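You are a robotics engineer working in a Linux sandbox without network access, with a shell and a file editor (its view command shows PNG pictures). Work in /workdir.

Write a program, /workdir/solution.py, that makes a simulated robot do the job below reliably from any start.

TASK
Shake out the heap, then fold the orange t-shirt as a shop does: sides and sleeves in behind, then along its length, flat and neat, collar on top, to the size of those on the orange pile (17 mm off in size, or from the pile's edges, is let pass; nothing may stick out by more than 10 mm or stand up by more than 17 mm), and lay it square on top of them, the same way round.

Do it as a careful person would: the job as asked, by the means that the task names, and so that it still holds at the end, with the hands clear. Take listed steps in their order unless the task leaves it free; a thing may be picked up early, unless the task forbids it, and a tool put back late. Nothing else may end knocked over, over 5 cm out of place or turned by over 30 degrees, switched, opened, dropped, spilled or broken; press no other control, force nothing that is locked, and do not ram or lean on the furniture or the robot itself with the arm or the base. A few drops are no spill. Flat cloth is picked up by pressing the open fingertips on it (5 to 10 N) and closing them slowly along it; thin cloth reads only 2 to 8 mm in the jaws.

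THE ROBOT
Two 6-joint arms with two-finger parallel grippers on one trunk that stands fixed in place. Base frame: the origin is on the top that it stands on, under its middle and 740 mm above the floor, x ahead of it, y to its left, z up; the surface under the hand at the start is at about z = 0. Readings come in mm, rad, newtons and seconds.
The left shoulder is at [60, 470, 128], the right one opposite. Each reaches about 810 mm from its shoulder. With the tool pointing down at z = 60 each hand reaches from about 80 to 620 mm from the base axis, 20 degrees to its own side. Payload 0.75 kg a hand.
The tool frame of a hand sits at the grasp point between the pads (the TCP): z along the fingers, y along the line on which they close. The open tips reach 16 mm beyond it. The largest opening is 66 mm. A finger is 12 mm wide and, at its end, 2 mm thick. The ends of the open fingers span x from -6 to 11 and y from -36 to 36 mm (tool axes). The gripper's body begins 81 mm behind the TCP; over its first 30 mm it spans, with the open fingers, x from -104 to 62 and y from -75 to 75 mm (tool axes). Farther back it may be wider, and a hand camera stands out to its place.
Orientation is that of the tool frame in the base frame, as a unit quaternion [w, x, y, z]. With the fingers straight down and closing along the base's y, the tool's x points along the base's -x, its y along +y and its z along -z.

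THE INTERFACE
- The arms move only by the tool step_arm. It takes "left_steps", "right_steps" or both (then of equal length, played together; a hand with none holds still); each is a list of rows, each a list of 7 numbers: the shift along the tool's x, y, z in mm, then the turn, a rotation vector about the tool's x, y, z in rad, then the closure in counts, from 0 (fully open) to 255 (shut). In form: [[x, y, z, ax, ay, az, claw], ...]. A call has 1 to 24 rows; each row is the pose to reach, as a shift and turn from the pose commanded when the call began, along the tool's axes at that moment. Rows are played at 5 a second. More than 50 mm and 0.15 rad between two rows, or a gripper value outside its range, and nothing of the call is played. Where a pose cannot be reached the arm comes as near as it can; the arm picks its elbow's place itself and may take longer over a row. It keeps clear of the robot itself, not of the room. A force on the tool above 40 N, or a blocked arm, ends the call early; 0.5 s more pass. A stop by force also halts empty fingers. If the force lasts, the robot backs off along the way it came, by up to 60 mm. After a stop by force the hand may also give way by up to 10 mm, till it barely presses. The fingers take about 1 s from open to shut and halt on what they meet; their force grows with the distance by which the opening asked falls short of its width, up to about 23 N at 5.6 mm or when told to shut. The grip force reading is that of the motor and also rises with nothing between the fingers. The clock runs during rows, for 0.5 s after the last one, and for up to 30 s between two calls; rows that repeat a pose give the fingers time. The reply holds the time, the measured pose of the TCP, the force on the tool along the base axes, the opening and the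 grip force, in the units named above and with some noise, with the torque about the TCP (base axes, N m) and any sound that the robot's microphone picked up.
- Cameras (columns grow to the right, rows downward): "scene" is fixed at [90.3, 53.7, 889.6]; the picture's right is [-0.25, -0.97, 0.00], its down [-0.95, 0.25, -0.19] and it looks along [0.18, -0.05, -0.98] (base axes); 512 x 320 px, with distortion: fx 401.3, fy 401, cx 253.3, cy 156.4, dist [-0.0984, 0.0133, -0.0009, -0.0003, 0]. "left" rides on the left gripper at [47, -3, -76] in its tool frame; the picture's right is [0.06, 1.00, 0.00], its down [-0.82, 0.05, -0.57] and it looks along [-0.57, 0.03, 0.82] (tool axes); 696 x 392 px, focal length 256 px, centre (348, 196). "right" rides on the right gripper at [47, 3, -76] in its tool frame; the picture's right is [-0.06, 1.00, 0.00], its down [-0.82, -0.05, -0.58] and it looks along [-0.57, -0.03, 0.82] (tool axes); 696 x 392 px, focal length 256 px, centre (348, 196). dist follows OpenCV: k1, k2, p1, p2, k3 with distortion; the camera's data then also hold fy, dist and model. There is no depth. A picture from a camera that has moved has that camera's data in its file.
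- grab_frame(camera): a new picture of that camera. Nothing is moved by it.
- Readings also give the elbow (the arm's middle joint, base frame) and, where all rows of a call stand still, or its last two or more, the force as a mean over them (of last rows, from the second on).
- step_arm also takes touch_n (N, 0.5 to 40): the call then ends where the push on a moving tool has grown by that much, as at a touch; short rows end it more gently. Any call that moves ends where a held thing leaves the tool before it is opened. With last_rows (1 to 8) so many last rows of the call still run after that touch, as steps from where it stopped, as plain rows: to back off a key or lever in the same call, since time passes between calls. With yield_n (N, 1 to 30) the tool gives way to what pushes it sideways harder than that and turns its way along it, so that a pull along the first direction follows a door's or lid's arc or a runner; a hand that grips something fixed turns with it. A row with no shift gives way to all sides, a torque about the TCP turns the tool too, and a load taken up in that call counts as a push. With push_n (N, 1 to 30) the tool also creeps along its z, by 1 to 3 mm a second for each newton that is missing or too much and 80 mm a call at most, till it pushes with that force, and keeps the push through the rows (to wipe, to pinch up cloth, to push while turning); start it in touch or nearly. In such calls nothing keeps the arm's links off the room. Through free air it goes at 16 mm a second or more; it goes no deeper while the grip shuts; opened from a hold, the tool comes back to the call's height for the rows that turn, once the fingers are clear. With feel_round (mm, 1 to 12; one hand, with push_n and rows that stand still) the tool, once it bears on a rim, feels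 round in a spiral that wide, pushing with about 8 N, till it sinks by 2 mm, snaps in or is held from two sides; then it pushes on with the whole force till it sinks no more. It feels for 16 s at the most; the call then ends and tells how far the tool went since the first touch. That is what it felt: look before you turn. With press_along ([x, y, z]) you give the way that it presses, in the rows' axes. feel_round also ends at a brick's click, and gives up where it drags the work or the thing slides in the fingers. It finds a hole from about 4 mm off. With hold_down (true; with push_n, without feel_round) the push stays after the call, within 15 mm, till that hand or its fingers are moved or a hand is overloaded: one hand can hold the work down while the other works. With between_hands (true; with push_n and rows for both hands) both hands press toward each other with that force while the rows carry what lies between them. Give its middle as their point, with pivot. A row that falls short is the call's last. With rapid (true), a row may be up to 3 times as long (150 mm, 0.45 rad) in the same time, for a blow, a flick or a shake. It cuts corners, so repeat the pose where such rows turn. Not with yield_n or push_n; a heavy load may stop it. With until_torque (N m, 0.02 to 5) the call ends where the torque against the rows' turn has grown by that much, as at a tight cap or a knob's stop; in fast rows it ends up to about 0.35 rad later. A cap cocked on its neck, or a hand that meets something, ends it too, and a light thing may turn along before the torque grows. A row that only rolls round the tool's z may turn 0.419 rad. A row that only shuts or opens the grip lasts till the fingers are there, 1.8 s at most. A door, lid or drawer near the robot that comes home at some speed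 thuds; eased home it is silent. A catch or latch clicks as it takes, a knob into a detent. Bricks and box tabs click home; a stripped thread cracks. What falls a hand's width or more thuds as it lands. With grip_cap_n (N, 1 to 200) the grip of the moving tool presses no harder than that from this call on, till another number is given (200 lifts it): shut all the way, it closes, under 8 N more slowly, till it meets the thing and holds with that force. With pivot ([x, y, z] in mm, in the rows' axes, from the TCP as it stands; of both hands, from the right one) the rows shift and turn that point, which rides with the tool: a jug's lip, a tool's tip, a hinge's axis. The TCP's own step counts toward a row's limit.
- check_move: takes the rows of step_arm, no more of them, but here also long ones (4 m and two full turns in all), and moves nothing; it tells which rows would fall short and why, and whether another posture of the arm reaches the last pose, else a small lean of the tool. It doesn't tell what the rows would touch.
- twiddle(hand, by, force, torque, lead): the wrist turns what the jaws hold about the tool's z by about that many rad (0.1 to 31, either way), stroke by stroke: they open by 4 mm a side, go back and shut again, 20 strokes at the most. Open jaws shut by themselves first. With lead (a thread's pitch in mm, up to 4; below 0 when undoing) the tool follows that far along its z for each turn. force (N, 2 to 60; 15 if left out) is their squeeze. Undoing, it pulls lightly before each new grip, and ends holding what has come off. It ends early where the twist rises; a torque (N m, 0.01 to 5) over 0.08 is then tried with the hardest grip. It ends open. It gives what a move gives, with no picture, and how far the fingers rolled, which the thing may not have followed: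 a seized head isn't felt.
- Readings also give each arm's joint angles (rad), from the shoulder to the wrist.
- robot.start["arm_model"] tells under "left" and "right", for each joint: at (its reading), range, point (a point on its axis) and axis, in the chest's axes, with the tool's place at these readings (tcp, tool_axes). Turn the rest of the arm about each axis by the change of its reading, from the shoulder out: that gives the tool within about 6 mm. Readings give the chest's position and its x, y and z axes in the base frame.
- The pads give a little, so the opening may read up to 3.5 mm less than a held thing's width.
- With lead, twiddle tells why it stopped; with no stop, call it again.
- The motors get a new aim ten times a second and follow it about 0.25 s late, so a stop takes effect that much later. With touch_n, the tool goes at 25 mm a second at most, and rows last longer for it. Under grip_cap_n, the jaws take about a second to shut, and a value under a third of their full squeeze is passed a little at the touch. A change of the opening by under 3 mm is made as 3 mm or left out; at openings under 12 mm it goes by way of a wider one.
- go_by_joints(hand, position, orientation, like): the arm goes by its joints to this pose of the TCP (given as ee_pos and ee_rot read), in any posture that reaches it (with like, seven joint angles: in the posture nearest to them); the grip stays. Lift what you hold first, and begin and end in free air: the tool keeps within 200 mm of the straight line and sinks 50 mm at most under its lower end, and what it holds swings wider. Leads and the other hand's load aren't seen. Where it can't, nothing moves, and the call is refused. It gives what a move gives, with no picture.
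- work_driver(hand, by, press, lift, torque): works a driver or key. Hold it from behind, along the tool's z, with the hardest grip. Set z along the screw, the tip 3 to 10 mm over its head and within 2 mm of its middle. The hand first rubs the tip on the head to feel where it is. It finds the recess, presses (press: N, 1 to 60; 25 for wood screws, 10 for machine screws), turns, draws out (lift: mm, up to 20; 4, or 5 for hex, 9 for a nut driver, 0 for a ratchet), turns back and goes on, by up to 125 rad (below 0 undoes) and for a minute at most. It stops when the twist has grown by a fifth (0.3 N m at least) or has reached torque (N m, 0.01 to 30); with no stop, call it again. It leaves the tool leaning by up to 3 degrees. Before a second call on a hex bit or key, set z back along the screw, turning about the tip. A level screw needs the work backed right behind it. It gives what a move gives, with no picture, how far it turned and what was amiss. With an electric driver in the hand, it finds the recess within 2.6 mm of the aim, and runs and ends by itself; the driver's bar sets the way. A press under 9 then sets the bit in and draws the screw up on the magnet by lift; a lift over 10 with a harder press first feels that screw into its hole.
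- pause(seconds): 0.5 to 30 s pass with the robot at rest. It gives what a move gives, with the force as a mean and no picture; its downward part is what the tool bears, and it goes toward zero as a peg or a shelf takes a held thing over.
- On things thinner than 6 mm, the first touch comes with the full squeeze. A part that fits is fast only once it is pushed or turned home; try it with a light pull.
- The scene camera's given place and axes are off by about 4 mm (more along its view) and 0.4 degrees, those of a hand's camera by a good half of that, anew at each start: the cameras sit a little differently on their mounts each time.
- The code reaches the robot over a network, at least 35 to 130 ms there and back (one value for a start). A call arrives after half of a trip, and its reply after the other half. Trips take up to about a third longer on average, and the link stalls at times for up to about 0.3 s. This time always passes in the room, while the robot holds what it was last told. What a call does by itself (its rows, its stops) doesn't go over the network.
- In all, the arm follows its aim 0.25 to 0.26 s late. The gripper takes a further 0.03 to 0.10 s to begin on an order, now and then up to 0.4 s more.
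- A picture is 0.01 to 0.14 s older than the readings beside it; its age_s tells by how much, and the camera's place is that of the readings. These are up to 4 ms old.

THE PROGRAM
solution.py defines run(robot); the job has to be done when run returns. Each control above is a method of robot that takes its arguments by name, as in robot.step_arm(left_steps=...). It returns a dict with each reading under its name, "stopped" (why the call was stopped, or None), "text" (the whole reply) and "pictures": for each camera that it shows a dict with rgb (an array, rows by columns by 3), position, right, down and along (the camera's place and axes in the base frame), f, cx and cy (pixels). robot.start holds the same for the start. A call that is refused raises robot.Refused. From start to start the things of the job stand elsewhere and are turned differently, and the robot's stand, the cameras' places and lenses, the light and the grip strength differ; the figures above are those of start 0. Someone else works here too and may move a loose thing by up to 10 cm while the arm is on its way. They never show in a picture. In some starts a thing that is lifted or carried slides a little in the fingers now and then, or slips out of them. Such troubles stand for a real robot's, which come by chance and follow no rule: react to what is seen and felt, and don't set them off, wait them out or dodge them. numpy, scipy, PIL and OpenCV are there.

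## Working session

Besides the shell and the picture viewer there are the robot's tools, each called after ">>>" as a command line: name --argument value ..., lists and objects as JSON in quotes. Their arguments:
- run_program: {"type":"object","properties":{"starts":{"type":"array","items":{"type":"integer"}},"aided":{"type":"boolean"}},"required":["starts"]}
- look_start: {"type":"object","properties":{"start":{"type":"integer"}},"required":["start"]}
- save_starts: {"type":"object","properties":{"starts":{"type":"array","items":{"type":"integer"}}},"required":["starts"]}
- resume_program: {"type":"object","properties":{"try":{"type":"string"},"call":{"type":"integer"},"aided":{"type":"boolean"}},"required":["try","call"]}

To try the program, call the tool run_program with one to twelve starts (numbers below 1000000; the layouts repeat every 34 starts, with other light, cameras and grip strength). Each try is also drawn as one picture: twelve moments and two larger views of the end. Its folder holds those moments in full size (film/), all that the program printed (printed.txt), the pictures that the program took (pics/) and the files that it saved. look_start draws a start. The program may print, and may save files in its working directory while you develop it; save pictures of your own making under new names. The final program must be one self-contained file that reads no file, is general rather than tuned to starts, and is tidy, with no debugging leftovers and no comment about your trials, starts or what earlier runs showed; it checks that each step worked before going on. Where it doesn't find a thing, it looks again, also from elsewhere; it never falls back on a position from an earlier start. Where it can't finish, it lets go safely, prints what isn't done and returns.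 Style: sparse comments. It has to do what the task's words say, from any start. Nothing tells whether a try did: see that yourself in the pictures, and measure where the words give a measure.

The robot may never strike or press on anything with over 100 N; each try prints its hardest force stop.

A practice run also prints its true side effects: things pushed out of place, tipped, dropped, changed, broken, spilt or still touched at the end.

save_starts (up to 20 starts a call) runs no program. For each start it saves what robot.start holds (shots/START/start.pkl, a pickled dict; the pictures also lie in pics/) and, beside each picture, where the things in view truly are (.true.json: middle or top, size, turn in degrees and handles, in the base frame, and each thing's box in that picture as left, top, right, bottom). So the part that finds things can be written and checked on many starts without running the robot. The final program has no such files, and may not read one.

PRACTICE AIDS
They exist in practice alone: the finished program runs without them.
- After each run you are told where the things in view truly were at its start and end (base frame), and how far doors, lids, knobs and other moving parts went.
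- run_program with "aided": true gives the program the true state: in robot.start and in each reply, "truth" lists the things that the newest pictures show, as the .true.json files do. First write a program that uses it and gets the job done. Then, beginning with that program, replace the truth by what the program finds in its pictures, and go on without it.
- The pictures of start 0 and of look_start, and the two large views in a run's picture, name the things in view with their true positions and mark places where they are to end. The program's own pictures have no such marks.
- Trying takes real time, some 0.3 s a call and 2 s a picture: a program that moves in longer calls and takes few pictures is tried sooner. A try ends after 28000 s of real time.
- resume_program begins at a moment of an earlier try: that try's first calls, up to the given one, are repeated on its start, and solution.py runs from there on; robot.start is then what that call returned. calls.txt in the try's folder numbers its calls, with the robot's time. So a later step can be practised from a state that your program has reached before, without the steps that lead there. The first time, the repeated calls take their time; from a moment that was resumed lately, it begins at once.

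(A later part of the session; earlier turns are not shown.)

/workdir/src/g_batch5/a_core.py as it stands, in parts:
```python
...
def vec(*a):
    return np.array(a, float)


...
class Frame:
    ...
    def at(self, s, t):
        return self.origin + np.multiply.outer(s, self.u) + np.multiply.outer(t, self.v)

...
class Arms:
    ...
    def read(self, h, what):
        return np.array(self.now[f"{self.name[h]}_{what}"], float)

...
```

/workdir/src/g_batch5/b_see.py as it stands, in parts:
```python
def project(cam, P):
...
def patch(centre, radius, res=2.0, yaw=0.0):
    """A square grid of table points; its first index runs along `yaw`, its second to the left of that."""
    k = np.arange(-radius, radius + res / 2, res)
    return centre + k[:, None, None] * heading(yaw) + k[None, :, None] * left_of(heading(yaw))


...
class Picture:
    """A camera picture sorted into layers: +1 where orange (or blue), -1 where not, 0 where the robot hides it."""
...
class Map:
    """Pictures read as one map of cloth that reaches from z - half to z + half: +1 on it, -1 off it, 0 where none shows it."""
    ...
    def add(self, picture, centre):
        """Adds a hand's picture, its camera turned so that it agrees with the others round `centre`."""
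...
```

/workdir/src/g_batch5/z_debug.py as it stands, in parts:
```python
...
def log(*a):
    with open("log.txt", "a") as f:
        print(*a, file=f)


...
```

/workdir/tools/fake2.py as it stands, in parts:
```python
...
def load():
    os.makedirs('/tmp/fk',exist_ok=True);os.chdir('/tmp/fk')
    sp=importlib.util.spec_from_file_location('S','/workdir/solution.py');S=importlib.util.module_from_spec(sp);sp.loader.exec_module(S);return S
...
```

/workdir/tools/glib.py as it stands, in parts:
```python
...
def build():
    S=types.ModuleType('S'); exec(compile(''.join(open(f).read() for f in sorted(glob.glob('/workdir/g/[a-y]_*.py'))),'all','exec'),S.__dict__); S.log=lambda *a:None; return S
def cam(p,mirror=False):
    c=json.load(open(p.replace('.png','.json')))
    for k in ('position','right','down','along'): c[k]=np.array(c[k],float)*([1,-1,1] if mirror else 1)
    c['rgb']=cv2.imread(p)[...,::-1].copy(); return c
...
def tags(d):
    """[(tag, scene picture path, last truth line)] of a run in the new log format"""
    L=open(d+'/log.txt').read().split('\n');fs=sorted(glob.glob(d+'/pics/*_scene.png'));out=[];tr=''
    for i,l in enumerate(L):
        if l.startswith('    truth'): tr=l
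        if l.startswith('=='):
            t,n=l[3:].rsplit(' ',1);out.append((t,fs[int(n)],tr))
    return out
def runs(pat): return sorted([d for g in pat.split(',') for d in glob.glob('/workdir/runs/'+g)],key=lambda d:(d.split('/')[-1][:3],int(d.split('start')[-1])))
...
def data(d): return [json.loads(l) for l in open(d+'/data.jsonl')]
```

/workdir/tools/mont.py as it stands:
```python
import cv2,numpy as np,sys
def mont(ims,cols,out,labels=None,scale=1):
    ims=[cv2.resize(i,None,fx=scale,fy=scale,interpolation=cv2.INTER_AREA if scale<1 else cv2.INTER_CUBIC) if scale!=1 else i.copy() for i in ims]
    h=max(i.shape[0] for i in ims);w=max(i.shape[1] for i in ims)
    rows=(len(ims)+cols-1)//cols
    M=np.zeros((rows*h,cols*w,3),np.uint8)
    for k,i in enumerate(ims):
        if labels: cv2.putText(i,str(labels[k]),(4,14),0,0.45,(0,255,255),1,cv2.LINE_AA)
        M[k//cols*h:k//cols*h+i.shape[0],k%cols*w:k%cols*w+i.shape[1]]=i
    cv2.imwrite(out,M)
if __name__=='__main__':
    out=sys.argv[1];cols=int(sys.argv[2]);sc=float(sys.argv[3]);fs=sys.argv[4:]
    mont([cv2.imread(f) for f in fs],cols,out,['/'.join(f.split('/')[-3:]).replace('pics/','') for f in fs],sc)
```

```bash
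cd /workdir && nproc; for d in runs/014* runs/017* runs/018* runs/009* runs/026_start476 runs/026_start477 runs/026_start484; do echo $d $(grep -o "^\[t=[0-9.]* r=[0-9]*\]" $d/log.txt | sed -n '1p;$p'); done; for d in runs/026_*; do echo $d $(grep -o "^\[t=[0-9.]* r=[0-9]*\]" $d/log.txt | sed -n '$p') $(grep "^room" $d/log.txt); done
```

```text
2
runs/014_start26 [t=1.4 r=2] [t=1.4 r=2]
runs/017_start46
runs/018_start68
runs/009_start7 [t=1.2 r=2] [t=40.4 r=62]
runs/026_start476 [t=3.7 r=4] [t=281.9 r=2069]
runs/026_start477 [t=2.5 r=3] [t=90.8 r=807]
runs/026_start484 [t=4.0 r=5] [t=200.7 r=1623]
runs/026_start476 [t=281.9 r=2069] room 646.0 True mirrored True
runs/026_start477 [t=90.8 r=807] room 542.0 False mirrored False
runs/026_start478 [t=289.8 r=2092] room 596.0 True mirrored True
runs/026_start480 [t=310.0 r=2098] room 542.0 True mirrored True
runs/026_start481 [t=325.1 r=2299] room 546.0 False mirrored False
runs/026_start483 [t=357.2 r=2450] room 494.0 False mirrored False
runs/026_start484 [t=200.7 r=1623] room 538.0 True mirrored True
runs/026_start488 [t=324.4 r=2360] room 550.0 False mirrored False
runs/026_start498 [t=373.4 r=2499] room 550.0 False mirrored False
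runs/026_start501 [t=253.8 r=1844] room 544.0 True mirrored True
runs/026_start502 [t=302.8 r=2175] room 646.0 True mirrored True
runs/026_start504 [t=239.7 r=1917] room 556.0 False mirrored Falsegrep: runs/017_start46/log.txt: No such file or directory
grep: runs/018_start68/log.txt: No such file or directory
```

```bash
cd /workdir && cat g/b_see.py; cat tools/fake3.py
```

```text
def project(cam, P):
    P = P - cam["position"]
    z = np.maximum(P @ cam["along"], 1e-3)
    x, y = P @ cam["right"] / z, P @ cam["down"] / z
    if cam.get("dist") is not None:
        k1, k2, p1, p2, k3 = cam["dist"]
        r2 = np.minimum(x * x + y * y, 2.0)
        g = 1 + r2 * (k1 + r2 * (k2 + r2 * k3))
        x, y = x * g + 2 * p1 * x * y + p2 * (r2 + 2 * x * x), y * g + p1 * (r2 + 2 * y * y) + 2 * p2 * x * y
    return np.stack([cam["f"] * x + cam["cx"], cam.get("fy", cam["f"]) * y + cam["cy"]], -1)


def patch(centre, radius, res=2.0, yaw=0.0):
    """A square grid of table points; its first index runs along `yaw`, its second to the left of that."""
    k = np.arange(-radius, radius + res / 2, res)
    return centre + k[:, None, None] * heading(yaw) + k[None, :, None] * left_of(heading(yaw))


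def depth_in(P, centre, yaw, size):
    """How far points lie inside a rectangle; negative outside it."""
    d = heading(yaw)
    a, b = size[0] / 2 - abs((P - centre) @ d), size[1] / 2 - abs((P - centre) @ left_of(d))
    return np.where((a < 0) & (b < 0), -np.hypot(a, b), np.minimum(a, b))


def climb(score, start, steps, rounds=5):
    """Pattern search for the maximum of `score`."""
    x, best = np.array(start, float), score(np.array(start, float))
    for steps in np.multiply.outer(0.5 ** np.arange(rounds), np.diag(steps)):
        for _ in range(12):
            value, y = max(((score(x + s), x + s) for s in (*steps, *-steps)), key=lambda o: o[0])
            if value <= best:
                break
            best, x = value, y
    return x, best


class Picture:
    """A camera picture sorted into layers: +1 where orange (or blue), -1 where not, 0 where the robot hides it."""

    def __init__(self, cam):
        self.cam = cam
        rgb = cv2.GaussianBlur(cam["rgb"].astype(np.float32), (0, 0), 0.7) + 3
        warm, bright = np.log(rgb[..., 0] / rgb[..., 2]), rgb.max(-1)
        light = np.percentile(bright, 85)
        plain = (bright > 0.45 * light) & (warm > -0.25) & (warm < 0.5)
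        warm -= np.median(warm[plain]) if plain.sum() > 500 else 0.1
        orange, blue = np.clip((warm - 0.45) / 0.25, -1, 1), np.clip((-warm - 0.25) / 0.12, -1, 1)
        dark = (bright < 0.36 * light) & (orange < 0.5) & ((blue < 0.5) | (bright < 0.2 * light))
        dark = cv2.dilate(cv2.morphologyEx(dark.astype(np.uint8), cv2.MORPH_OPEN, np.ones((3, 3))), np.ones((5, 5)))
        seen = 1 - dark.astype(np.float32)
        self.layers = {"orange": orange * seen, "blue": blue * seen, "seen": seen, "light": np.log(rgb[..., 0])}

    def at(self, P, z, layer="orange"):
        uv = project(self.cam, np.concatenate([P, np.full(P.shape[:-1] + (1,), z)], -1)).clip(-9, 9999).astype(np.float32)
        uv = uv.reshape(-1, P.shape[-2] if P.ndim > 1 else 1, 2)
        return cv2.remap(self.layers[layer], uv, None, cv2.INTER_LINEAR).reshape(P.shape[:-1])

    def lifted(self, P, z, to):
        """Where the sight lines to points at height z pass the height `to`."""
        eye = self.cam["position"]
        return eye[:2] + (P - eye[:2]) * (eye[2] - to) / (eye[2] - z)


class Map:
    """Pictures read as one map of cloth that reaches from z - half to z + half: +1 on it, -1 off it, 0 where none shows it."""

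    def __init__(self, pictures, z, half=0.0, pile=None):
        self.pictures, self.z, self.half, self.pile = list(pictures), z, half, pile

    def at(self, P, layer="orange"):
        found, unseen = np.zeros(P.shape[:-1], np.float32), np.ones(P.shape[:-1], bool)
        for picture in self.pictures:
            value, seen = picture.at(P, self.z, layer), picture.at(P, self.z, "seen") > 0.99
            if self.half and layer == "orange":
                value = np.minimum(*(picture.at(P, self.z + k * self.half) for k in (-1, 1)))
            if self.pile and layer == "orange":
                size = (self.pile.origin, self.pile.yaw, PILE + 30)
                value[np.maximum(depth_in(P, *size), depth_in(picture.lifted(P, self.z, PILE_TOP), *size)) > 0] = -1
            found[unseen & seen] = value[unseen & seen]
            unseen &= ~seen
        return found

    def add(self, picture, centre):
        """Adds a hand's picture, its camera turned so that it agrees with the others round `centre`."""
        P, cam = patch(centre, 200, 5.0), picture.cam
        known = self.at(P)

        def agreement(turn):
            Q = Rotation.from_rotvec(turn).as_matrix()
            picture.cam = {**cam, **{k: Q @ cam[k] for k in ("right", "down", "along")}}
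            return (picture.at(P, self.z) * known - abs(picture.at(P, self.z) * known)).sum() - 3e3 * turn @ turn

        agreement(climb(agreement, (0, 0, 0), (0.04, 0.04, 0.04))[0])
        self.pictures.append(picture)

    def shows(self, P):
        return self.at(P, "seen") > 0.5

    def rim(self, inside, out, far=120):
        """Where the cloth ends on the way from `inside` along `out`; None if that is not seen."""
        s = self.at(inside + np.arange(0, far, 1.0)[:, None] * out)
        off = np.flatnonzero(np.convolve(s < -0.3, np.ones(6), "valid") == 6)
        on = np.flatnonzero(s[:off[0]] > 0.2) if len(off) else []
        if not len(on) or off[0] - on[-1] > 8:
            return None
        return inside + (on[-1] + off[0]) / 2 * out

    def edge(self, inside, out, half, far=120):
        """A straight piece of outline as (point, outward normal), sought across +-half; None if not seen."""
        along = left_of(out)
        found = [self.rim(inside + s * along, out, far) for s in np.linspace(-half, half, 21)]
        found = np.array([p - inside for p in found if p is not None]).reshape(-1, 2)
        if len(found) < 8:
            return None
        s, d = found @ along, found @ out
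        i, j = np.triu_indices(len(s), 3)
        slope = np.median((d[j] - d[i]) / (s[j] - s[i]))
        return inside + np.median(d - slope * s) * out, unit(out - slope * along)

    def outline(self, centre, radius, res=1.5):
        """The outline of the largest piece of cloth round `centre`; None if there is none."""
        mask = cv2.morphologyEx((self.at(patch(centre, radius, res)) > 0).astype(np.uint8), cv2.MORPH_OPEN, np.ones((3, 3)))
        largest = max(cv2.findContours(mask, cv2.RETR_EXTERNAL, cv2.CHAIN_APPROX_NONE)[0], key=cv2.contourArea, default=None)
        if largest is None or cv2.contourArea(largest) * res**2 < 2500:
            return None
        return largest[:, 0, ::-1] * res - radius + centre


def meet(a, b):
    return np.linalg.solve(np.array([a[1], b[1]]), [a[0] @ a[1], b[0] @ b[1]])


def shift_between(wide, close, centre, guess, reach=28, radius=70):
    """How far from its place in `wide` the outline round `centre` lies in `close`."""
    near = patch(centre, radius)
    known = (wide.at(near) * np.exp(-norm(near - centre) ** 2 / (2 * 36.0**2))).astype(np.float32)
    shifts, best = patch(vec(0, 0), reach), (-np.inf, guess)
    for yaw in (0, -0.05, 0.05, -0.1, 0.1):
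        seen = close.at(patch(centre + guess, radius + reach, yaw=yaw))
        fit = cv2.matchTemplate(seen, known, cv2.TM_CCORR) - cv2.matchTemplate(abs(seen), abs(known), cv2.TM_CCORR)
        fit = fit / (abs(known).sum() + 1) - 5e-5 * norm(shifts) ** 2 - 0.6 * yaw**2
        k = np.unravel_index(fit.argmax(), fit.shape)
        if fit[k] > best[0]:
            best = fit[k], guess + turned(shifts[k], yaw)
    return best[1]


def follow(before, after, F, guess):
    """Where the end of cloth at the origin of F has gone from one map to the next."""
    s, t = np.meshgrid(np.arange(-150, 40, 3.0), np.arange(-130, 131, 3.0))
    known = before.at(F.at(s, t))

    def score(x):
        both = known * after.at(guess.moved(x[0], x[1], x[2] / 100).at(s, t))
        return (both - abs(both)).sum() - 0.02 * (x * x) @ (1, 1, 30)

    x = climb(score, (0, 0, 0), (12, 12, 6))[0]
    return guess.moved(x[0], x[1], x[2] / 100)
# kinematic stand-in with drawn pictures, to catch crashes and unreachable poses before a real try
import sys,pickle,json,numpy as np,os,cv2,types,time,traceback,io,contextlib
sys.path.insert(0,'/workdir/tools')
from scipy.spatial.transform import Rotation as Ro
import build,glib
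CAM={'left':([47,-3,-76],[.06,1,0],[-.82,.05,-.57],[-.57,.03,.82]),'right':([47,3,-76],[-.06,1,0],[-.82,-.05,-.58],[-.57,-.03,.82])}
PILES={2:(20,-252,-3),8:(-40,-235,0),23:(-40,-250,0),24:(-96,-222,18),25:(-85,-200,0),26:(33,-202,-6),27:(-70,-235,-5)}
OR=(190,110,55)
class Fake:
    class Refused(Exception):pass
    def __init__(s,n,S):
        s.S=S;s.start=pickle.load(open(f'/workdir/shots/{n}/start.pkl','rb'));T=glib.truth(n)
        s.r=dict(s.start);s.t=0;s.c={};s.path=[];s.cloth=[];s.hook=None;s.cpu=0
        for h in('left','right'):
            w,x,y,z=s.r[h+'_ee_rot'];s.c[h]=(np.array(s.r[h+'_ee_pos']),Ro.from_quat([x,y,z,w]).as_matrix())
        p=[t for t in T if t['name'].startswith('folded') and t['centre'][2]>30]
        x,y,a=(*p[0]['centre'][:2],p[0]['yaw']+90) if p else PILES[n%34]
        s.pile=S.Frame((x,y),np.radians(a))
        s.limit,s.wall=S.find_limit(S.Picture(glib.cam(f'/workdir/shots/{n}/pics/000_scene.png')))
        K=np.array(T[0]['own_corners'])[2:,:2];c=K.mean(0);d=(K[0]-c)*1.04;e=S.left_of(d)*.75
        s.cloth=[np.array([c+d,c+.5*d+.7*e,c+e,c-.5*d+.7*e,c-d,c-.5*d-.7*e,c-e,c+.5*d-.7*e])];s.lines=[]
    def step_arm(s,left_steps=None,right_steps=None,**o):
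        r=dict(s.r);r['text']='';n=0;r['stopped']=None
        json.dumps([left_steps,right_steps,o])
        for h,st in(('left',left_steps),('right',right_steps)):
            if not st:continue
            n=len(st);assert n<=24
            p,R=s.c[h];pp,pR=p,R;k=3 if o.get('rapid') else 1
            for row in st:
                q=p+R@row[:3];Q=R@Ro.from_rotvec(row[3:6]).as_matrix()
                assert np.linalg.norm(q-pp)<=50*k and Ro.from_matrix(pR.T@Q).magnitude()<=.15*k and 0<=row[6]<=255
                pp,pR=q,Q
            floor=50 if s.S.depth_in((q+16*Q[:,2])[:2],s.pile.origin,s.pile.yaw,(229,189))>0 else 0
            if 'push_n' in o:
                way=Q@o.get('press_along',np.array([0,0,1.]));q=q+way*(floor+16*-Q[2,2]-9-q[2])/way[2]
            s.c[h]=(q,Q);w=max(3,66*(1-row[6]/255));low=q[2]+16*Q[2,2]-w/2*abs(Q[2,1])+3-floor
            x,y,z,ww=Ro.from_matrix(Q).as_quat();r[h+'_ee_pos']=np.round(q+[0,0,3-min(low,0)],1).tolist();r[h+'_ee_rot']=[ww,x,y,z];r[h+'_opening']=round(w,1)
            r[h+'_force']=[0,0,3.5-min(low,0)]
        s.t+=n*.2+.6;r['time']=s.t;r['text']='time';s.r=r;return r
    def grab_frame(s,camera):
        t0=time.process_time()
        if s.hook:s.hook(camera)
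        s.t+=.12;c=dict(s.start['pictures'][camera]);S=s.S
        if camera!='scene':
            Q=s.c[camera][1];o,a,b,d=map(np.array,CAM[camera]);c.update(position=np.array(s.r[camera+'_ee_pos'])+Q@o,right=Q@a,down=Q@b,along=Q@d)
        H,W=c['rgb'].shape[:2];uv=np.stack(np.meshgrid(np.arange(W),np.arange(H)),-1).reshape(-1,1,2).astype(float)
        K=np.array([[c['f'],0,c['cx']],[0,c.get('fy',c['f']),c['cy']],[0,0,1]])
        nn=cv2.undistortPoints(uv,K,None if c.get('dist') is None else np.array(c['dist'],float)).reshape(H,W,2)
        D=nn[...,:1]*np.array(c['right'])+nn[...,1:]*np.array(c['down'])+np.array(c['along']);e=np.array(c['position'])
        on=lambda z:(e+D*((z-e[2])/np.minimum(D[...,2],-1e-3))[...,None])[...,:2]
        im=np.zeros((H,W,3),np.uint8);im[:]=(140,138,128);P=on(0)
        im[P[...,0]>s.limit-(6 if s.wall else 0)]=(100,99,92)
        if s.wall: im[P[...,0]>s.limit+6]=(135,133,124)
        im[S.depth_in(on(8),s.pile.origin,s.pile.yaw,S.BOARD)>0]=(60,90,125)
        m=np.zeros((2000,2000),np.uint8)
        for poly in s.cloth: cv2.fillPoly(m,[np.round(poly+1000).astype(np.int32)],255)
        for l in s.lines: cv2.polylines(m,[np.round(l+1000).astype(np.int32)],False,160,4)
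        m=cv2.remap(m,np.clip(on(5)+1000,0,1999).astype(np.float32),None,cv2.INTER_LINEAR)
        im[m>100]=(np.array(OR)*(m[m>100,None]/255)).astype(np.uint8)
        for z in (19,30,41): im[S.depth_in(on(z),s.pile.origin,s.pile.yaw,S.PILE)>0]=OR
        P=on(50);im[(abs(S.norm(P-s.pile.at(0,115))-55)<3)&(S.depth_in(P,s.pile.origin,s.pile.yaw,S.PILE)>0)]=(150,85,42)
        c['rgb']=im;s.cpu+=time.process_time()-t0
        return {'pictures':{camera:c}}
def plot(S,f,n):
    j=S.JOB[0];im=np.full((290,400,3),255,np.uint8)
    px=lambda P:np.round(np.stack([(600-P[...,1])/3,(660-P[...,0])/3],-1)).astype(np.int32)
    def poly(F,P,c,t=1): cv2.polylines(im,[px(F.at(*np.array(P,float).T))],True,c,t,cv2.LINE_AA)
    box=lambda a,b:[(-a,-b),(a,-b),(a,b),(-a,b)]
    for p,r in(((0,0),45),((60,470),90),((60,-470),90),((60,470),65),((60,-470),65)): cv2.circle(im,tuple(map(int,px(np.array(p)))),r//3,(0,0,0),1)
    y=int((660-j.room.limit)/3);cv2.line(im,(0,y),(400,y),(0,0,0),3 if j.room.wall else 1)
    poly(j.room.pile,box(115,140),(200,100,0));poly(j.room.pile,box(94,114),(0,100,255),2)
    half=np.array([S.HEM,S.ARMPIT,S.CUFF_LOW,S.CUFF,S.SEAM,S.COLLAR,S.NAPE]);whole=np.r_[half,half[::-1]*[1,-1]]
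    poly(j.spread_at,whole,(0,170,0));poly(j.folded_at,whole.clip((0,-92),999),(0,0,220))
    if len(S.JOB)>2:
        F,home,run,via,lead=S.JOB[-1];R=[(0,-93),(0,93),(215,93),(215,-93)];poly(F,R,(200,0,200),2)
        Gs=S.spaced(S.route(F,home.moved(run),via,lead));P=[F.origin]+[G.origin for G in Gs]+[home.origin]
        for G in Gs[::-5]: poly(G,R,(220,170,220))
        cv2.polylines(im,[px(np.array(P))],False,(120,0,120),1,cv2.LINE_AA)
    cv2.putText(im,str(n),(5,20),0,.7,(0,0,0),2);cv2.rectangle(im,(0,0),(399,289),(128,128,128));cv2.imwrite('plan.png',im)
def dry(n):
    d=f'/tmp/fk/{n}';os.makedirs(d,exist_ok=True);os.chdir(d)
    for f in('log.txt','data.jsonl'):open(f,'w').close()
    S=types.ModuleType('S');exec(compile(build.source(),'all','exec'),S.__dict__);S.VAR['rounds']=1
    f=Fake(n,S);J=S.Job
    half=np.array([S.HEM,S.ARMPIT,S.CUFF_LOW,S.CUFF,S.SEAM,S.COLLAR,S.NAPE]);whole=np.r_[half,half[::-1]*[1,-1]]
    def draw(job,F,P,lines=()):
        f.cloth=[F.at(*np.array(P,float).T)*job.flip[:2]];f.lines=[F.at(*np.array(l).T)*job.flip[:2] for l in lines]
    def after(name,fn):
        old=getattr(J,name)
        def new(job,*a):
            r=old(job,*a);fn(job,r);return r
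        setattr(J,name,new)
    after('shake_out',lambda j,r:draw(j,j.shaken_at,[(105,54),(-176,154),(-200,280),(230,280),(200,220),(175,250)]))
    after('spread',lambda j,r:draw(j,j.spread_at,whole))
    after('turn_over',lambda j,r:draw(j,j.folded_at,whole.clip((0,-92),999)))
    def strip(j,r):
        draw(j,j.folded_at,whole.clip((0,-92),(999,92)))
        def hook(cam):
            if cam=='scene' and j.holding:
                F=j.folded_at;drag=F.of(j.cmd['left'].tip[:2])[0]-293
                draw(j,S.Frame(F.at(drag,0),F.yaw),whole.clip((0,-92),(250,92)));f.drag=drag;f.hook=None
        f.hook=hook
    after('second_fold',strip)
    def stack(j,F): draw(j,F.moved(-197),whole.clip((197,-92),(999,92)))
    after('third_fold',lambda j,r:stack(j,r.moved(-116)))
    after('tow',lambda j,r:stack(j,j.place(233)))
    t=time.process_time();out=io.StringIO()
    try:
        with contextlib.redirect_stdout(out): S.run(f)
    except Exception: out.write(traceback.format_exc()[-700:])
    try: plot(S,f,n)
    except Exception as e: out.write(repr(e))
    L=open('log.txt').read().split('\n');tg='';res=[]
    for l in L:
        if l.startswith('=='):tg=l[3:].rsplit(' ',1)[0]
        if 'TIGHT' in l and tg and int(l.split()[2])<-3: res.append(tg+':'+l[9:])
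    pl=' '.join(l.strip()[6:].replace('cost ','c') for l in L if 'place' in l)
    return f"{n} t={f.t:.0f} cpu={time.process_time()-t-f.cpu:.1f} lim {f.limit:.0f} pile {f.pile.origin.round()} {pl} {[l for l in L if l.startswith(('strip','stack','tow','over','    hidden'))]} strains {[int(l.split()[-1]) for l in L if 'strain' in l]}\n"+''.join('      '+r+'\n' for r in res)+out.getvalue()
if __name__=='__main__':
    from multiprocessing import Pool
    ns=[int(a) for a in sys.argv[1:]] or list(range(34))
    with Pool(min(len(ns),os.cpu_count())) as p:
        for r in p.imap(dry,ns): print(r,end='')
    from mont import mont
    mont([cv2.imread(f'/tmp/fk/{n}/plan.png') for n in ns],6,'/workdir/view/a.png',['']*len(ns))
```

```bash
cd /workdir && grep -v "truth\|stops so far" runs/026_start484/log.txt | sed -n '/== flat/,$p' | grep -v "^\[t" | cut -c1-160 | head -60; grep -v "truth\|stops so far" runs/026_start477/log.txt | sed -n '/== heap/,$p' | cut -c1-200 | head -60
cat > /tmp/vw.py <<'E'
import sys; sys.path.insert(0,'/workdir/tools')
import glib,numpy as np,pickle
S=glib.build()
A=(0,2,3,4,8,9,10,11,14,16,17,18,19,23,24,25,26,27,29,31,33)
for n in glib.SHOTS:
    c=glib.cam(f'/workdir/shots/{n}/pics/000_scene.png',n%34 in A)
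    H,W=c['rgb'].shape[:2];o=[]
    for x in (150,300,450):
        y=np.arange(-800,800,5.);uv=S.project(c,np.c_[np.full(len(y),x),y,0*y]);ok=(uv[:,0]>2)&(uv[:,0]<W-3)&(uv[:,1]>2)&(uv[:,1]<H-3);o.append(int(y[ok].min()))
    if max(o)>-470: print(n,n%34,o,c['position'].round())
print(len(glib.SHOTS))
E
python3 /tmp/vw.py
```

```text
== flat 8
fit 0.61 [ 292. -280.] 0.04
neckline 0.0
line [[11.0, 90.0], [386.0, 126.0], [385.0, 84.0]] length 377
    strain 0
    align right [ 1. 14.] rim 0.4
    align left [3. 7.] rim 2.5
GRIP right op 0.9 in 17 side -1
GRIP left op 4.7 in 17 side 2
    strain 0
    align right [ 1. 14.] rim -3.0
GRIP right op 2.5 in 21 side 0
    stretch 340 0.3
    stretch 354 6.3
    ! right hand out of reach, approached as far as the arm can: row 1 (row 1: the arm would meet the robot's body; short by 10.0 mm and 0.07 rad)
== layF2 9
LAY F2 far 200 [0, 254, 217, 202, 202, 202] fit 0.59
    ! right hand out of reach, approached as far as the arm can: row 2 (row 2: the arm would meet the robot's body; short by 7.0 mm and 0.052 rad)
== layS1 10
LAY S1 far 220 [0, 263, 268, 282, 284, 182] fit 0.48
    ! right hand out of reach, approached as far as the arm can: row 18 (row 18: the arm would meet the robot's body; short by 9.0 mm and 0.07 rad)
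    ! right hand out of reach, approached as far as the arm can: row 1 (row 1: the arm would meet the robot's body; short by 11.0 mm and 0.087 rad)
== layS0 11
LAY S0 far 220 [0, 262, 292, 297, 280, 165] fit 0.42
    ! right hand out of reach, approached as far as the arm can: row 18 (row 18: the arm would meet the robot's body; short by 6.0 mm and 0.035 rad)
    ! right hand out of reach, approached as far as the arm can: row 1 (row 1: the arm would meet the robot's body; short by 11.0 mm and 0.087 rad)
== layS1 12
LAY S1 far 220 [0, 266, 267, 278, 280, 184] fit 0.48
apart 357
    hidden [ 319. -233.]
    strain 6
== flat 13
fit 0.47 [ 374. -300.] 0.82
neckline 0.0
line [[10.0, 68.0], [399.0, 113.0], [420.0, 77.0]] length 392
    strain 0
    align right [4. 5.] rim -1.5
    align left [2. 5.] rim -0.7
GRIP right op 3.1 in 15 side -1
GRIP left op 4.0 in 16 side -2
    stretch 371 -0.5
    stretch 376 4.4
    stretch 386 4.7
== layS1 14
LAY S1 far 220 [0, 258, 235, 190, 175, 0] fit 0.54
apart 379
    hidden [ 262. -245.]
    strain 6
== flat 15
fit 0.56 [ 319. -242.] 0.73
neckline 0.0
TROUBLE the hem is not to be seen
== heap 4
    strain 0
[t=25.2 r=41] 24r  | l [89,140,24] e[4,0,3] op 43.5 F[-1,-1,3] | r [145,-59,24] e[3,-1,3] op 43.5 F[0,1,4]
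    align left [ 0. -6.] rim 4.0
    align right [ 4. -4.] rim -0.1
[t=29.5 r=97] 17r ['push_n'] | l [85,133,13] e[4,-2,-7] op 4.2 F[-1,3,9] | r [146,-65,13] e[2,1,-10] op 3.2 F[1,2,3]
[t=30.4 r=113] 2r  | l [85,128,70] e[5,5,-6] op 4.0 F[-1,-1,-4] | r [145,-59,70] e[2,-11,-5] op 3.0 F[0,-1,-4]
GRIP left op 4.0 in 17 side 1
GRIP right op 3.0 in 17 side 0
[t=33.9 r=169] 14r  | l [221,133,410] e[3,-7,-3] op 3.8 F[1,-3,0] | r [379,-299,410] e[-3,-1,13] op 3.0 F[-8,-1,-10]
[t=35.7 r=190] 5r ['rapid'] | l [221,133,410] e[-1,1,3] op 3.8 F[-1,4,-8] | r [379,-299,410] e[0,-3,15] op 3.0 F[-8,-1,-10]
[t=38.7 r=226] 12r  | l [369,151,160] e[-2,2,4] op 3.8 F[-5,4,-2] | r [527,-281,160] e[0,-4,12] op 3.0 F[-12,-1,-4]
[t=40.0 r=247] 1r  | r [528,-284,163] e[0,-2,12] op 65.5 F[-6,0,-1]
[t=42.6 r=280] 10r  | r [300,-530,250] e[4,-5,9] op 65.5 F[6,-2,3]
== dropped 5
    strain 0
[t=47.9 r=345] 22r  | r [252,43,27] e[3,-3,11] op 44.0 F[2,2,3]
    align right [2. 6.] rim -1.8
[t=52.0 r=402] 17r ['push_n','press_along'] | r [246,54,13] e[4,-1,-10] op 6.8 F[2,6,14]
[t=53.5 r=423] 2r  | r [246,54,40] e[1,-10,-23] op 3.0 F[1,0,-5]
GRIP right op 3.0 in 14 side 1
[t=56.0 r=469] 9r  | l [294,-31,260] e[11,18,-20] op 3.8 F[7,-10,2] | r [86,-236,220] e[20,27,-32] op 3.0 F[-2,1,-1]
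    ! the right upper arm leant on something, up to 136 N
    ! hardest press of base, trunk or arm so far: 120 N
    ! stopped in row 9 (right hand): the arm was blocked (upper arm on something outside); the commanded pose is now the measured one
[t=57.0 r=484] 2r  | l [294,-31,260] e[9,18,-13] op 3.8 F[3,-6,3] | r [86,-236,220] e[22,28,-30] op 3.0 F[0,8,2]
    ! the right upper arm leant on something, up to 47 N
    ! hardest press of base, trunk or arm so far: 120 N
    ! stopped in row 2 (right hand): the arm was blocked (upper arm on something outside); the commanded pose is now the measured one
TROUBLE an arm did not get where it should
[t=58.3 r=507] 4r  | l [303,-14,95] e[1,1,8] op 3.8 F[1,-1,3] | r [108,-209,95] e[0,2,5] op 3.0 F[-1,-1,4]
    ! the right upper arm leant on something, up to 40 N
    ! hardest press of base, trunk or arm so far: 120 N
[t=60.1 r=533] 3r  | l [303,-14,95] e[1,1,6] op 65.5 F[0,1,1] | r [108,-209,95] e[0,2,4] op 65.8 F[-1,1,1]
    ! hardest press of base, trunk or arm so far: 120 N
[t=61.2 r=537] 3r  | l [303,-14,185] e[0,2,-18] op 65.5 F[0,0,-4] | r [108,-209,185] e[0,0,-6] op 65.8 F[0,2,-5]
    ! hardest press of base, trunk or arm so far: 120 N
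[t=65.7 r=542] 18r  | l [300,530,250] e[1,1,-5] op 65.5 F[6,1,3] | r [300,-530,250] e[2,4,-8] op 65.8 F[2,0,-2]
    ! hardest press of base, trunk or arm so far: 120 N
== heap 6
    strain 2
[t=70.7 r=550] 20r  | l [259,14,24] e[3,-1,7] op 44.5 F[1,-1,3] | r [130,-244,24] e[1,2,4] op 43.8 F[1,0,4]
    ! hardest press of base, trunk or arm so far: 120 N
    align left [ 6. -3.] rim 0.3
    align right [ 3. -3.] rim 0.0
[t=75.1 r=607] 17r ['push_n'] | l [263,21,13] e[5,-5,-9] op 4.0 F[1,3,9] | r [130,-256,13] e[1,6,-10] op 4.5 F[-1,1,6]
    ! hardest press of base, trunk or arm so far: 120 N
[t=76.1 r=624] 2r  | l [261,15,70] e[1,5,-18] op 4.0 F[0,0,-4] | r [131,-254,70] e[-1,-3,-2] op 4.2 F[-1,1,-5]
    ! hardest press of base, trunk or arm so far: 120 N
GRIP left op 4.0 in 18 side 3
GRIP right op 4.2 in 21 side 2
[t=79.8 r=680] 15r  | l [221,133,410] e[3,-12,-13] op 3.5 F[5,-13,1] | r [379,-299,410] e[-6,9,5] op 4.0 F[-12,9,-10]
    ! hardest press of base, trunk or arm so far: 120 N
[t=81.7 r=708] 5r ['rapid'] | l [221,133,410] e[-1,4,-29] op 0.5 F[0,1,0] | r [379,-299,410] e[-1,-3,-24] op 4.0 F[5,1,5]
    ! hardest press of base, trunk or arm so far: 120 N
    ! stopped in row 4 (left hand): the held thing left the tool; the commanded pose is now the measured one
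TROUBLE the shirt slipped out of a hand
[t=83.7 r=733] 7r  | r [378,-302,95] e[4,3,7] op 4.0 F[0,1,3]
    ! hardest press of base, trunk or arm so far: 120 N
[t=86.0 r=765] 3r  | l [220,137,381] e[0,0,0] op 66.0 F[0,-1,1] | r [378,-302,95] e[5,3,3] op 66.0 F[1,-1,2]
14 14 [-645, -535, -295] [305. -62. 882.]
23 23 [-270, -365, -465] [  10. -258.  881.]
31 31 [-225, -340, -460] [ 172. -133.  868.]
103 1 [-370, -440, -505] [  -5. -106. 1269.]
119 17 [-670, -665, -430] [211.  -3. 871.]
123 21 [-410, -540, -675] [  15. -107.  917.]
198 28 [-490, -415, -345] [ 66. 244. 969.]
264 26 [-360, -580, -650] [  87.  -63. 1096.]
484 8 [-265, -230, -200] [ 199. -294.  880.]
488 12 [-455, -510, -565] [ 125. -210. 1004.]
504 28 [-580, -465, -355] [  91.  264. 1023.]
107
```

```bash
cd /workdir && cat > /tmp/el.py <<'E'
import sys; sys.path.insert(0,'/workdir/tools')
import glib,numpy as np,glob
D=glib.data('/workdir/runs/026_start477')
for r in D:
    if 52<r['time']<60: print(r['time'],r['right_elbow'],r['right_joint angles'],r['right_ee_pos'],np.round(r['cmd']['right'][1],2)[:,2])
for d in glib.runs('02[0246]_*'):
    D=glib.data(d);e=[(r[h+'_elbow'][0],r[h+'_joint angles'][1],r[h+'_joint angles'][0],h,r['time']) for r in D for h in('left','right')]
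    print(d[-12:],int(d.split('start')[-1])%34,min(e),'leant' in open(d+'/log.txt').read())
E
python3 /tmp/el.py; grep -l "leant on" runs/*/log.txt; ls runs/026_start477 runs/026_start477/film; python3 - <<'E'
import pickle
s=pickle.load(open('/workdir/shots/1/start.pkl','rb'));print(s['arm_model']['right'])
E
```

```text
53.5 [131.9, -232.1, 306.9] [1.276, 0.752, 0.0, 1.077, -0.143, 1.278, 2.555] [244.6, 44.4, 32.4] [ 0.14  0.05 -0.99]
56.0 [78.0, -623.9, 391.9] [1.689, -0.726, 0.0, 2.416, -0.459, 0.929, 2.337] [101.5, -218.5, 200.1] [ 0.29  0.55 -0.78]
57.0 [78.9, -624.0, 392.0] [1.693, -0.726, 0.0, 2.412, -0.478, 0.93, 2.351] [103.4, -217.5, 202.2] [ 0.3   0.55 -0.78]
58.3 [72.2, -576.0, 415.1] [1.682, -0.553, 0.0, 2.597, -0.595, 0.691, 2.531] [103.3, -214.6, 113.6] [ 0.3   0.47 -0.83]
020_start102 0 (-26.9, -0.485, 0.112, 'right', 185.0) False
020_start103 1 (-30.0, -0.511, -0.314, 'left', 242.3) False
020_start104 2 (0.8, -0.422, 0.55, 'right', 180.2) False
020_start105 3 (-17.0, -0.456, 0.202, 'left', 92.5) False
020_start107 5 (-11.9, -0.485, 0.606, 'right', 123.7) False
020_start110 8 (-29.0, -0.552, 0.586, 'left', 30.9) False
020_start113 11 (-9.9, -0.428, 0.129, 'left', 93.8) False
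020_start114 12 (-40.9, -0.553, 0.326, 'left', 211.1) False
020_start119 17 (-12.1, -0.48, 0.578, 'left', 92.3) False
020_start123 21 (-4.9, -0.49, 0.747, 'right', 101.0) False
020_start124 22 (-13.9, -0.511, 0.677, 'right', 150.4) False
020_start126 24 (-47.0, -0.702, 0.763, 'left', 32.0) False
022_start170 0 (-44.2, -0.665, 0.723, 'right', 183.8) False
022_start171 1 (8.9, -0.37, -0.26, 'right', 110.6) False
022_start172 2 (-42.1, 0.262, 2.429, 'right', 198.6) False
022_start173 3 (2.9, -0.384, -0.052, 'left', 97.9) False
022_start174 4 (-7.1, -0.476, 0.665, 'left', 69.7) False
022_start177 7 (-7.9, -0.941, 1.237, 'right', 80.8) False
022_start180 10 (-72.1, -0.696, 0.452, 'right', 188.6) False
022_start182 12 (-65.0, -0.749, 0.679, 'left', 245.1) False
022_start191 21 (-5.0, -0.494, 0.764, 'right', 71.7) False
022_start195 25 (-97.9, 0.45, 2.606, 'right', 194.2) False
022_start198 28 (-2.2, -0.482, 0.757, 'right', 77.8) False
022_start202 32 (12.0, -0.37, -0.45, 'right', 134.1) False
024_start204 0 (-72.1, -0.866, 0.805, 'right', 255.5) False
024_start205 1 (-17.0, -0.456, 0.173, 'right', 63.3) False
024_start206 2 (-12.9, -0.461, 0.424, 'left', 66.5) False
024_start208 4 (-10.0, -0.442, 0.358, 'left', 99.4) False
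024_start209 5 (9.9, -0.363, -0.216, 'right', 67.9) False
024_start211 7 (-56.2, -0.864, 0.909, 'right', 127.1) False
024_start212 8 (-0.9, -0.478, 0.771, 'left', 65.5) False
024_start214 10 (-5.0, -0.41, 0.112, 'left', 66.4) False
024_start216 12 (-26.0, -0.494, 0.29, 'right', 163.6) False
024_start221 17 (-16.1, -0.45, 0.15, 'left', 68.8) False
024_start229 25 (7.9, -0.463, 0.867, 'left', 102.2) False
024_start232 28 (-2.0, -0.473, 0.742, 'right', 75.8) False
026_start476 0 (-60.0, -0.916, 0.932, 'right', 258.0) False
026_start477 1 (14.0, -0.351, -0.243, 'right', 17.4) True
026_start478 2 (-12.9, -0.438, 0.131, 'right', 247.6) False
026_start480 4 (-97.1, -0.737, 0.084, 'left', 54.8) False
026_start481 5 (-9.9, -0.429, -0.086, 'right', 95.8) False
026_start483 7 (-14.9, -0.449, -0.175, 'right', 254.9) False
026_start484 8 (-3.0, -0.499, 0.801, 'left', 148.8) False
026_start488 12 (-26.1, -0.494, 0.288, 'right', 209.1) False
026_start498 22 (-19.0, -0.471, 0.333, 'right', 271.4) False
026_start501 25 (-56.0, -0.59, 0.178, 'left', 56.5) False
026_start502 26 (-11.8, -0.436, 0.169, 'left', 115.4) False
026_start504 28 (-1.0, -0.476, 0.756, 'right', 99.6) False
runs/026_start477/log.txt
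runs/026_start477:
calls.txt
data.jsonl
film
film.png
log.txt
pics
printed.txt
solution.py

runs/026_start477/film:
00_0s.png
01_3s.png
02_9s.png
03_17s.png
04_30s.png
05_43s.png
06_43s.png
07_53s.png
08_66s.png
09_71s.png
10_82s.png
11_91s.png
{'at': [0.00122, -0.06737, 0.0, 1.7284, -0.00227, 1.49103, 0.00052], 'range': [[-3.05433, 3.05433], [-1.81514, 1.22173], [0.0, 0.0], [0.03491, 3.10669], [-3.05433, 3.05433], [-1.8326, 2.19911], [-3.05433, 3.05433]], 'point': [[60.0, -470.0, -48.0], [60.0, -470.0, 0.0], [60.0, -470.0, 0.0], [99.2, -470.0, 303.4], [298.4, -469.7, 285.3], [398.0, -469.6, 276.3], [396.9, -469.8, 171.6]], 'axis': [[0.0, 0.0, 1.0], [-0.0012, 1.0, 0.0], [0.0, 0.0, 0.0], [-0.0012, 1.0, 0.0], [0.9959, 0.0012, -0.0901], [-0.0014, 1.0, -0.0022], [-0.0104, -0.0022, -0.9999]], 'slides': [False, False, False, False, False, False, False], 'tcp': [396.0, -470.0, 76.6], 'tool_axes': [[-1.0, -0.0002, 0.0096], [-0.0002, 1.0, -0.0022], [-0.0096, -0.0022, -1.0]]}
```

```bash
cd /workdir && python3 - <<'E'
import cv2,numpy as np
a=cv2.imread('runs/026_start477/film/07_53s.png');b=cv2.imread('runs/026_start477/film/08_66s.png');c=cv2.imread('runs/026_start477/film/00_0s.png')
print(a.shape)
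cv2.imwrite('view/a.png',np.hstack([c,a]))
import sys; sys.path.insert(0,'tools')
import glib
# elbows' extremes by side (real), all runs
E={}
for d in glib.runs('02[0246]_*'):
    n=int(d.split('start')[-1])%34
    for r in glib.data(d):
        for h in('left','right'): E.setdefault((n,h),[]).append(r[h+'_elbow'])
for k in sorted(E):
    e=np.array(E[k]);i=abs(e[:,1]).argmax()
    if abs(e[i,1])>590: print(k,e[i])
E
```

```text
(400, 640, 3)
(0, 'right') [ -60.  -632.1  358. ]
(1, 'right') [  78.9 -624.   392. ]
(2, 'right') [ 121.1 -615.1  390. ]
(3, 'right') [ -10.9 -647.   366.9]
(7, 'right') [  -7.9 -666.2  353.2]
(8, 'left') [ 52.9 594.  407. ]
(11, 'right') [  33.  -663.1  362.9]
(12, 'right') [  -0.  -594.9  401. ]
(17, 'right') [  67.9 -643.2  380. ]
(22, 'right') [  56.  -612.9  398.9]
(25, 'left') [ -3.8 633.1 379. ]
(26, 'right') [  69.9 -612.1  399. ]
```

View /workdir/view/a.png

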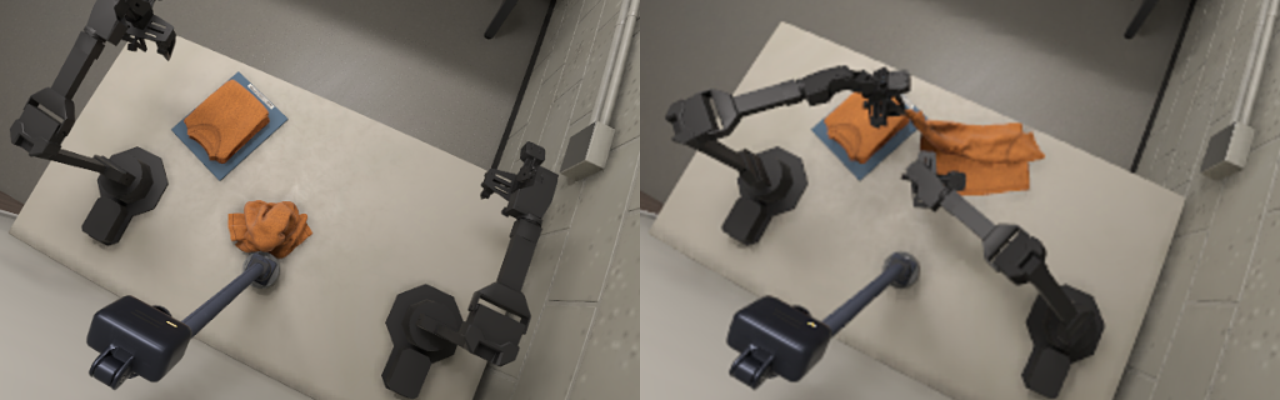

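```bash
cd /workdir && cat > /tmp/m.py <<'E'
import sys; sys.path.insert(0,'/workdir/tools')
import glib,numpy as np,glob,cv2
from mont import mont
S=glib.build()
d='/workdir/runs/026_start484';fs=sorted(glob.glob(d+'/pics/*.png'))
T=[t for t in glib.tags(d) if t[0]=='flat'];ims=[]
for _,f,tr in T:
    i=fs.index(f);print(f,fs[i+1],tr)
    v=S.Map([S.Picture(glib.cam(f,True))],4.)
    P=S.patch(S.vec(300,-150),380,2.)[::-1,::-1]
    show=lambda v:np.dstack([(v.at(P)*120+128).astype(np.uint8)]*3)
    ims.append(show(v))
    c=glib.cam(fs[i+1],True);ims.append(cv2.resize(c['rgb'][...,::-1],(677,381)))
    v.add(S.Picture(c),S.vec(300,-240));ims.append(show(v))
mont(ims,3,'/workdir/view/a.png',['']*len(ims))
E
python3 /tmp/m.py; grep "place\|hidden" runs/026_start484/log.txt
```

```text
/workdir/runs/026_start484/pics/054_scene.png /workdir/runs/026_start484/pics/056_left.png     truth [[197,-284,2],[401,-201,23],[451,107,11],[93,-49,5],[237,76,6]] open 0.74 top 56.0
/workdir/runs/026_start484/pics/097_scene.png /workdir/runs/026_start484/pics/099_left.png     truth [[374,-256,23],[293,-266,6],[166,46,14],[331,-54,1],[295,85,2]] open 0.67 top 38.0
/workdir/runs/026_start484/pics/119_scene.png /workdir/runs/026_start484/pics/121_left.png     truth [[217,-324,2],[286,-216,13],[111,51,10],[426,-127,1],[233,46,2]] open 0.48 top 37.0
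    place [  97. -100.] 0.35 cost 11
    place [ 346. -208.] 0.17 cost 52
    place [ 288. -318.] 0.24 cost 102
    hidden [ 312. -234.]
    hidden [ 319. -233.]
    hidden [ 262. -245.]
```

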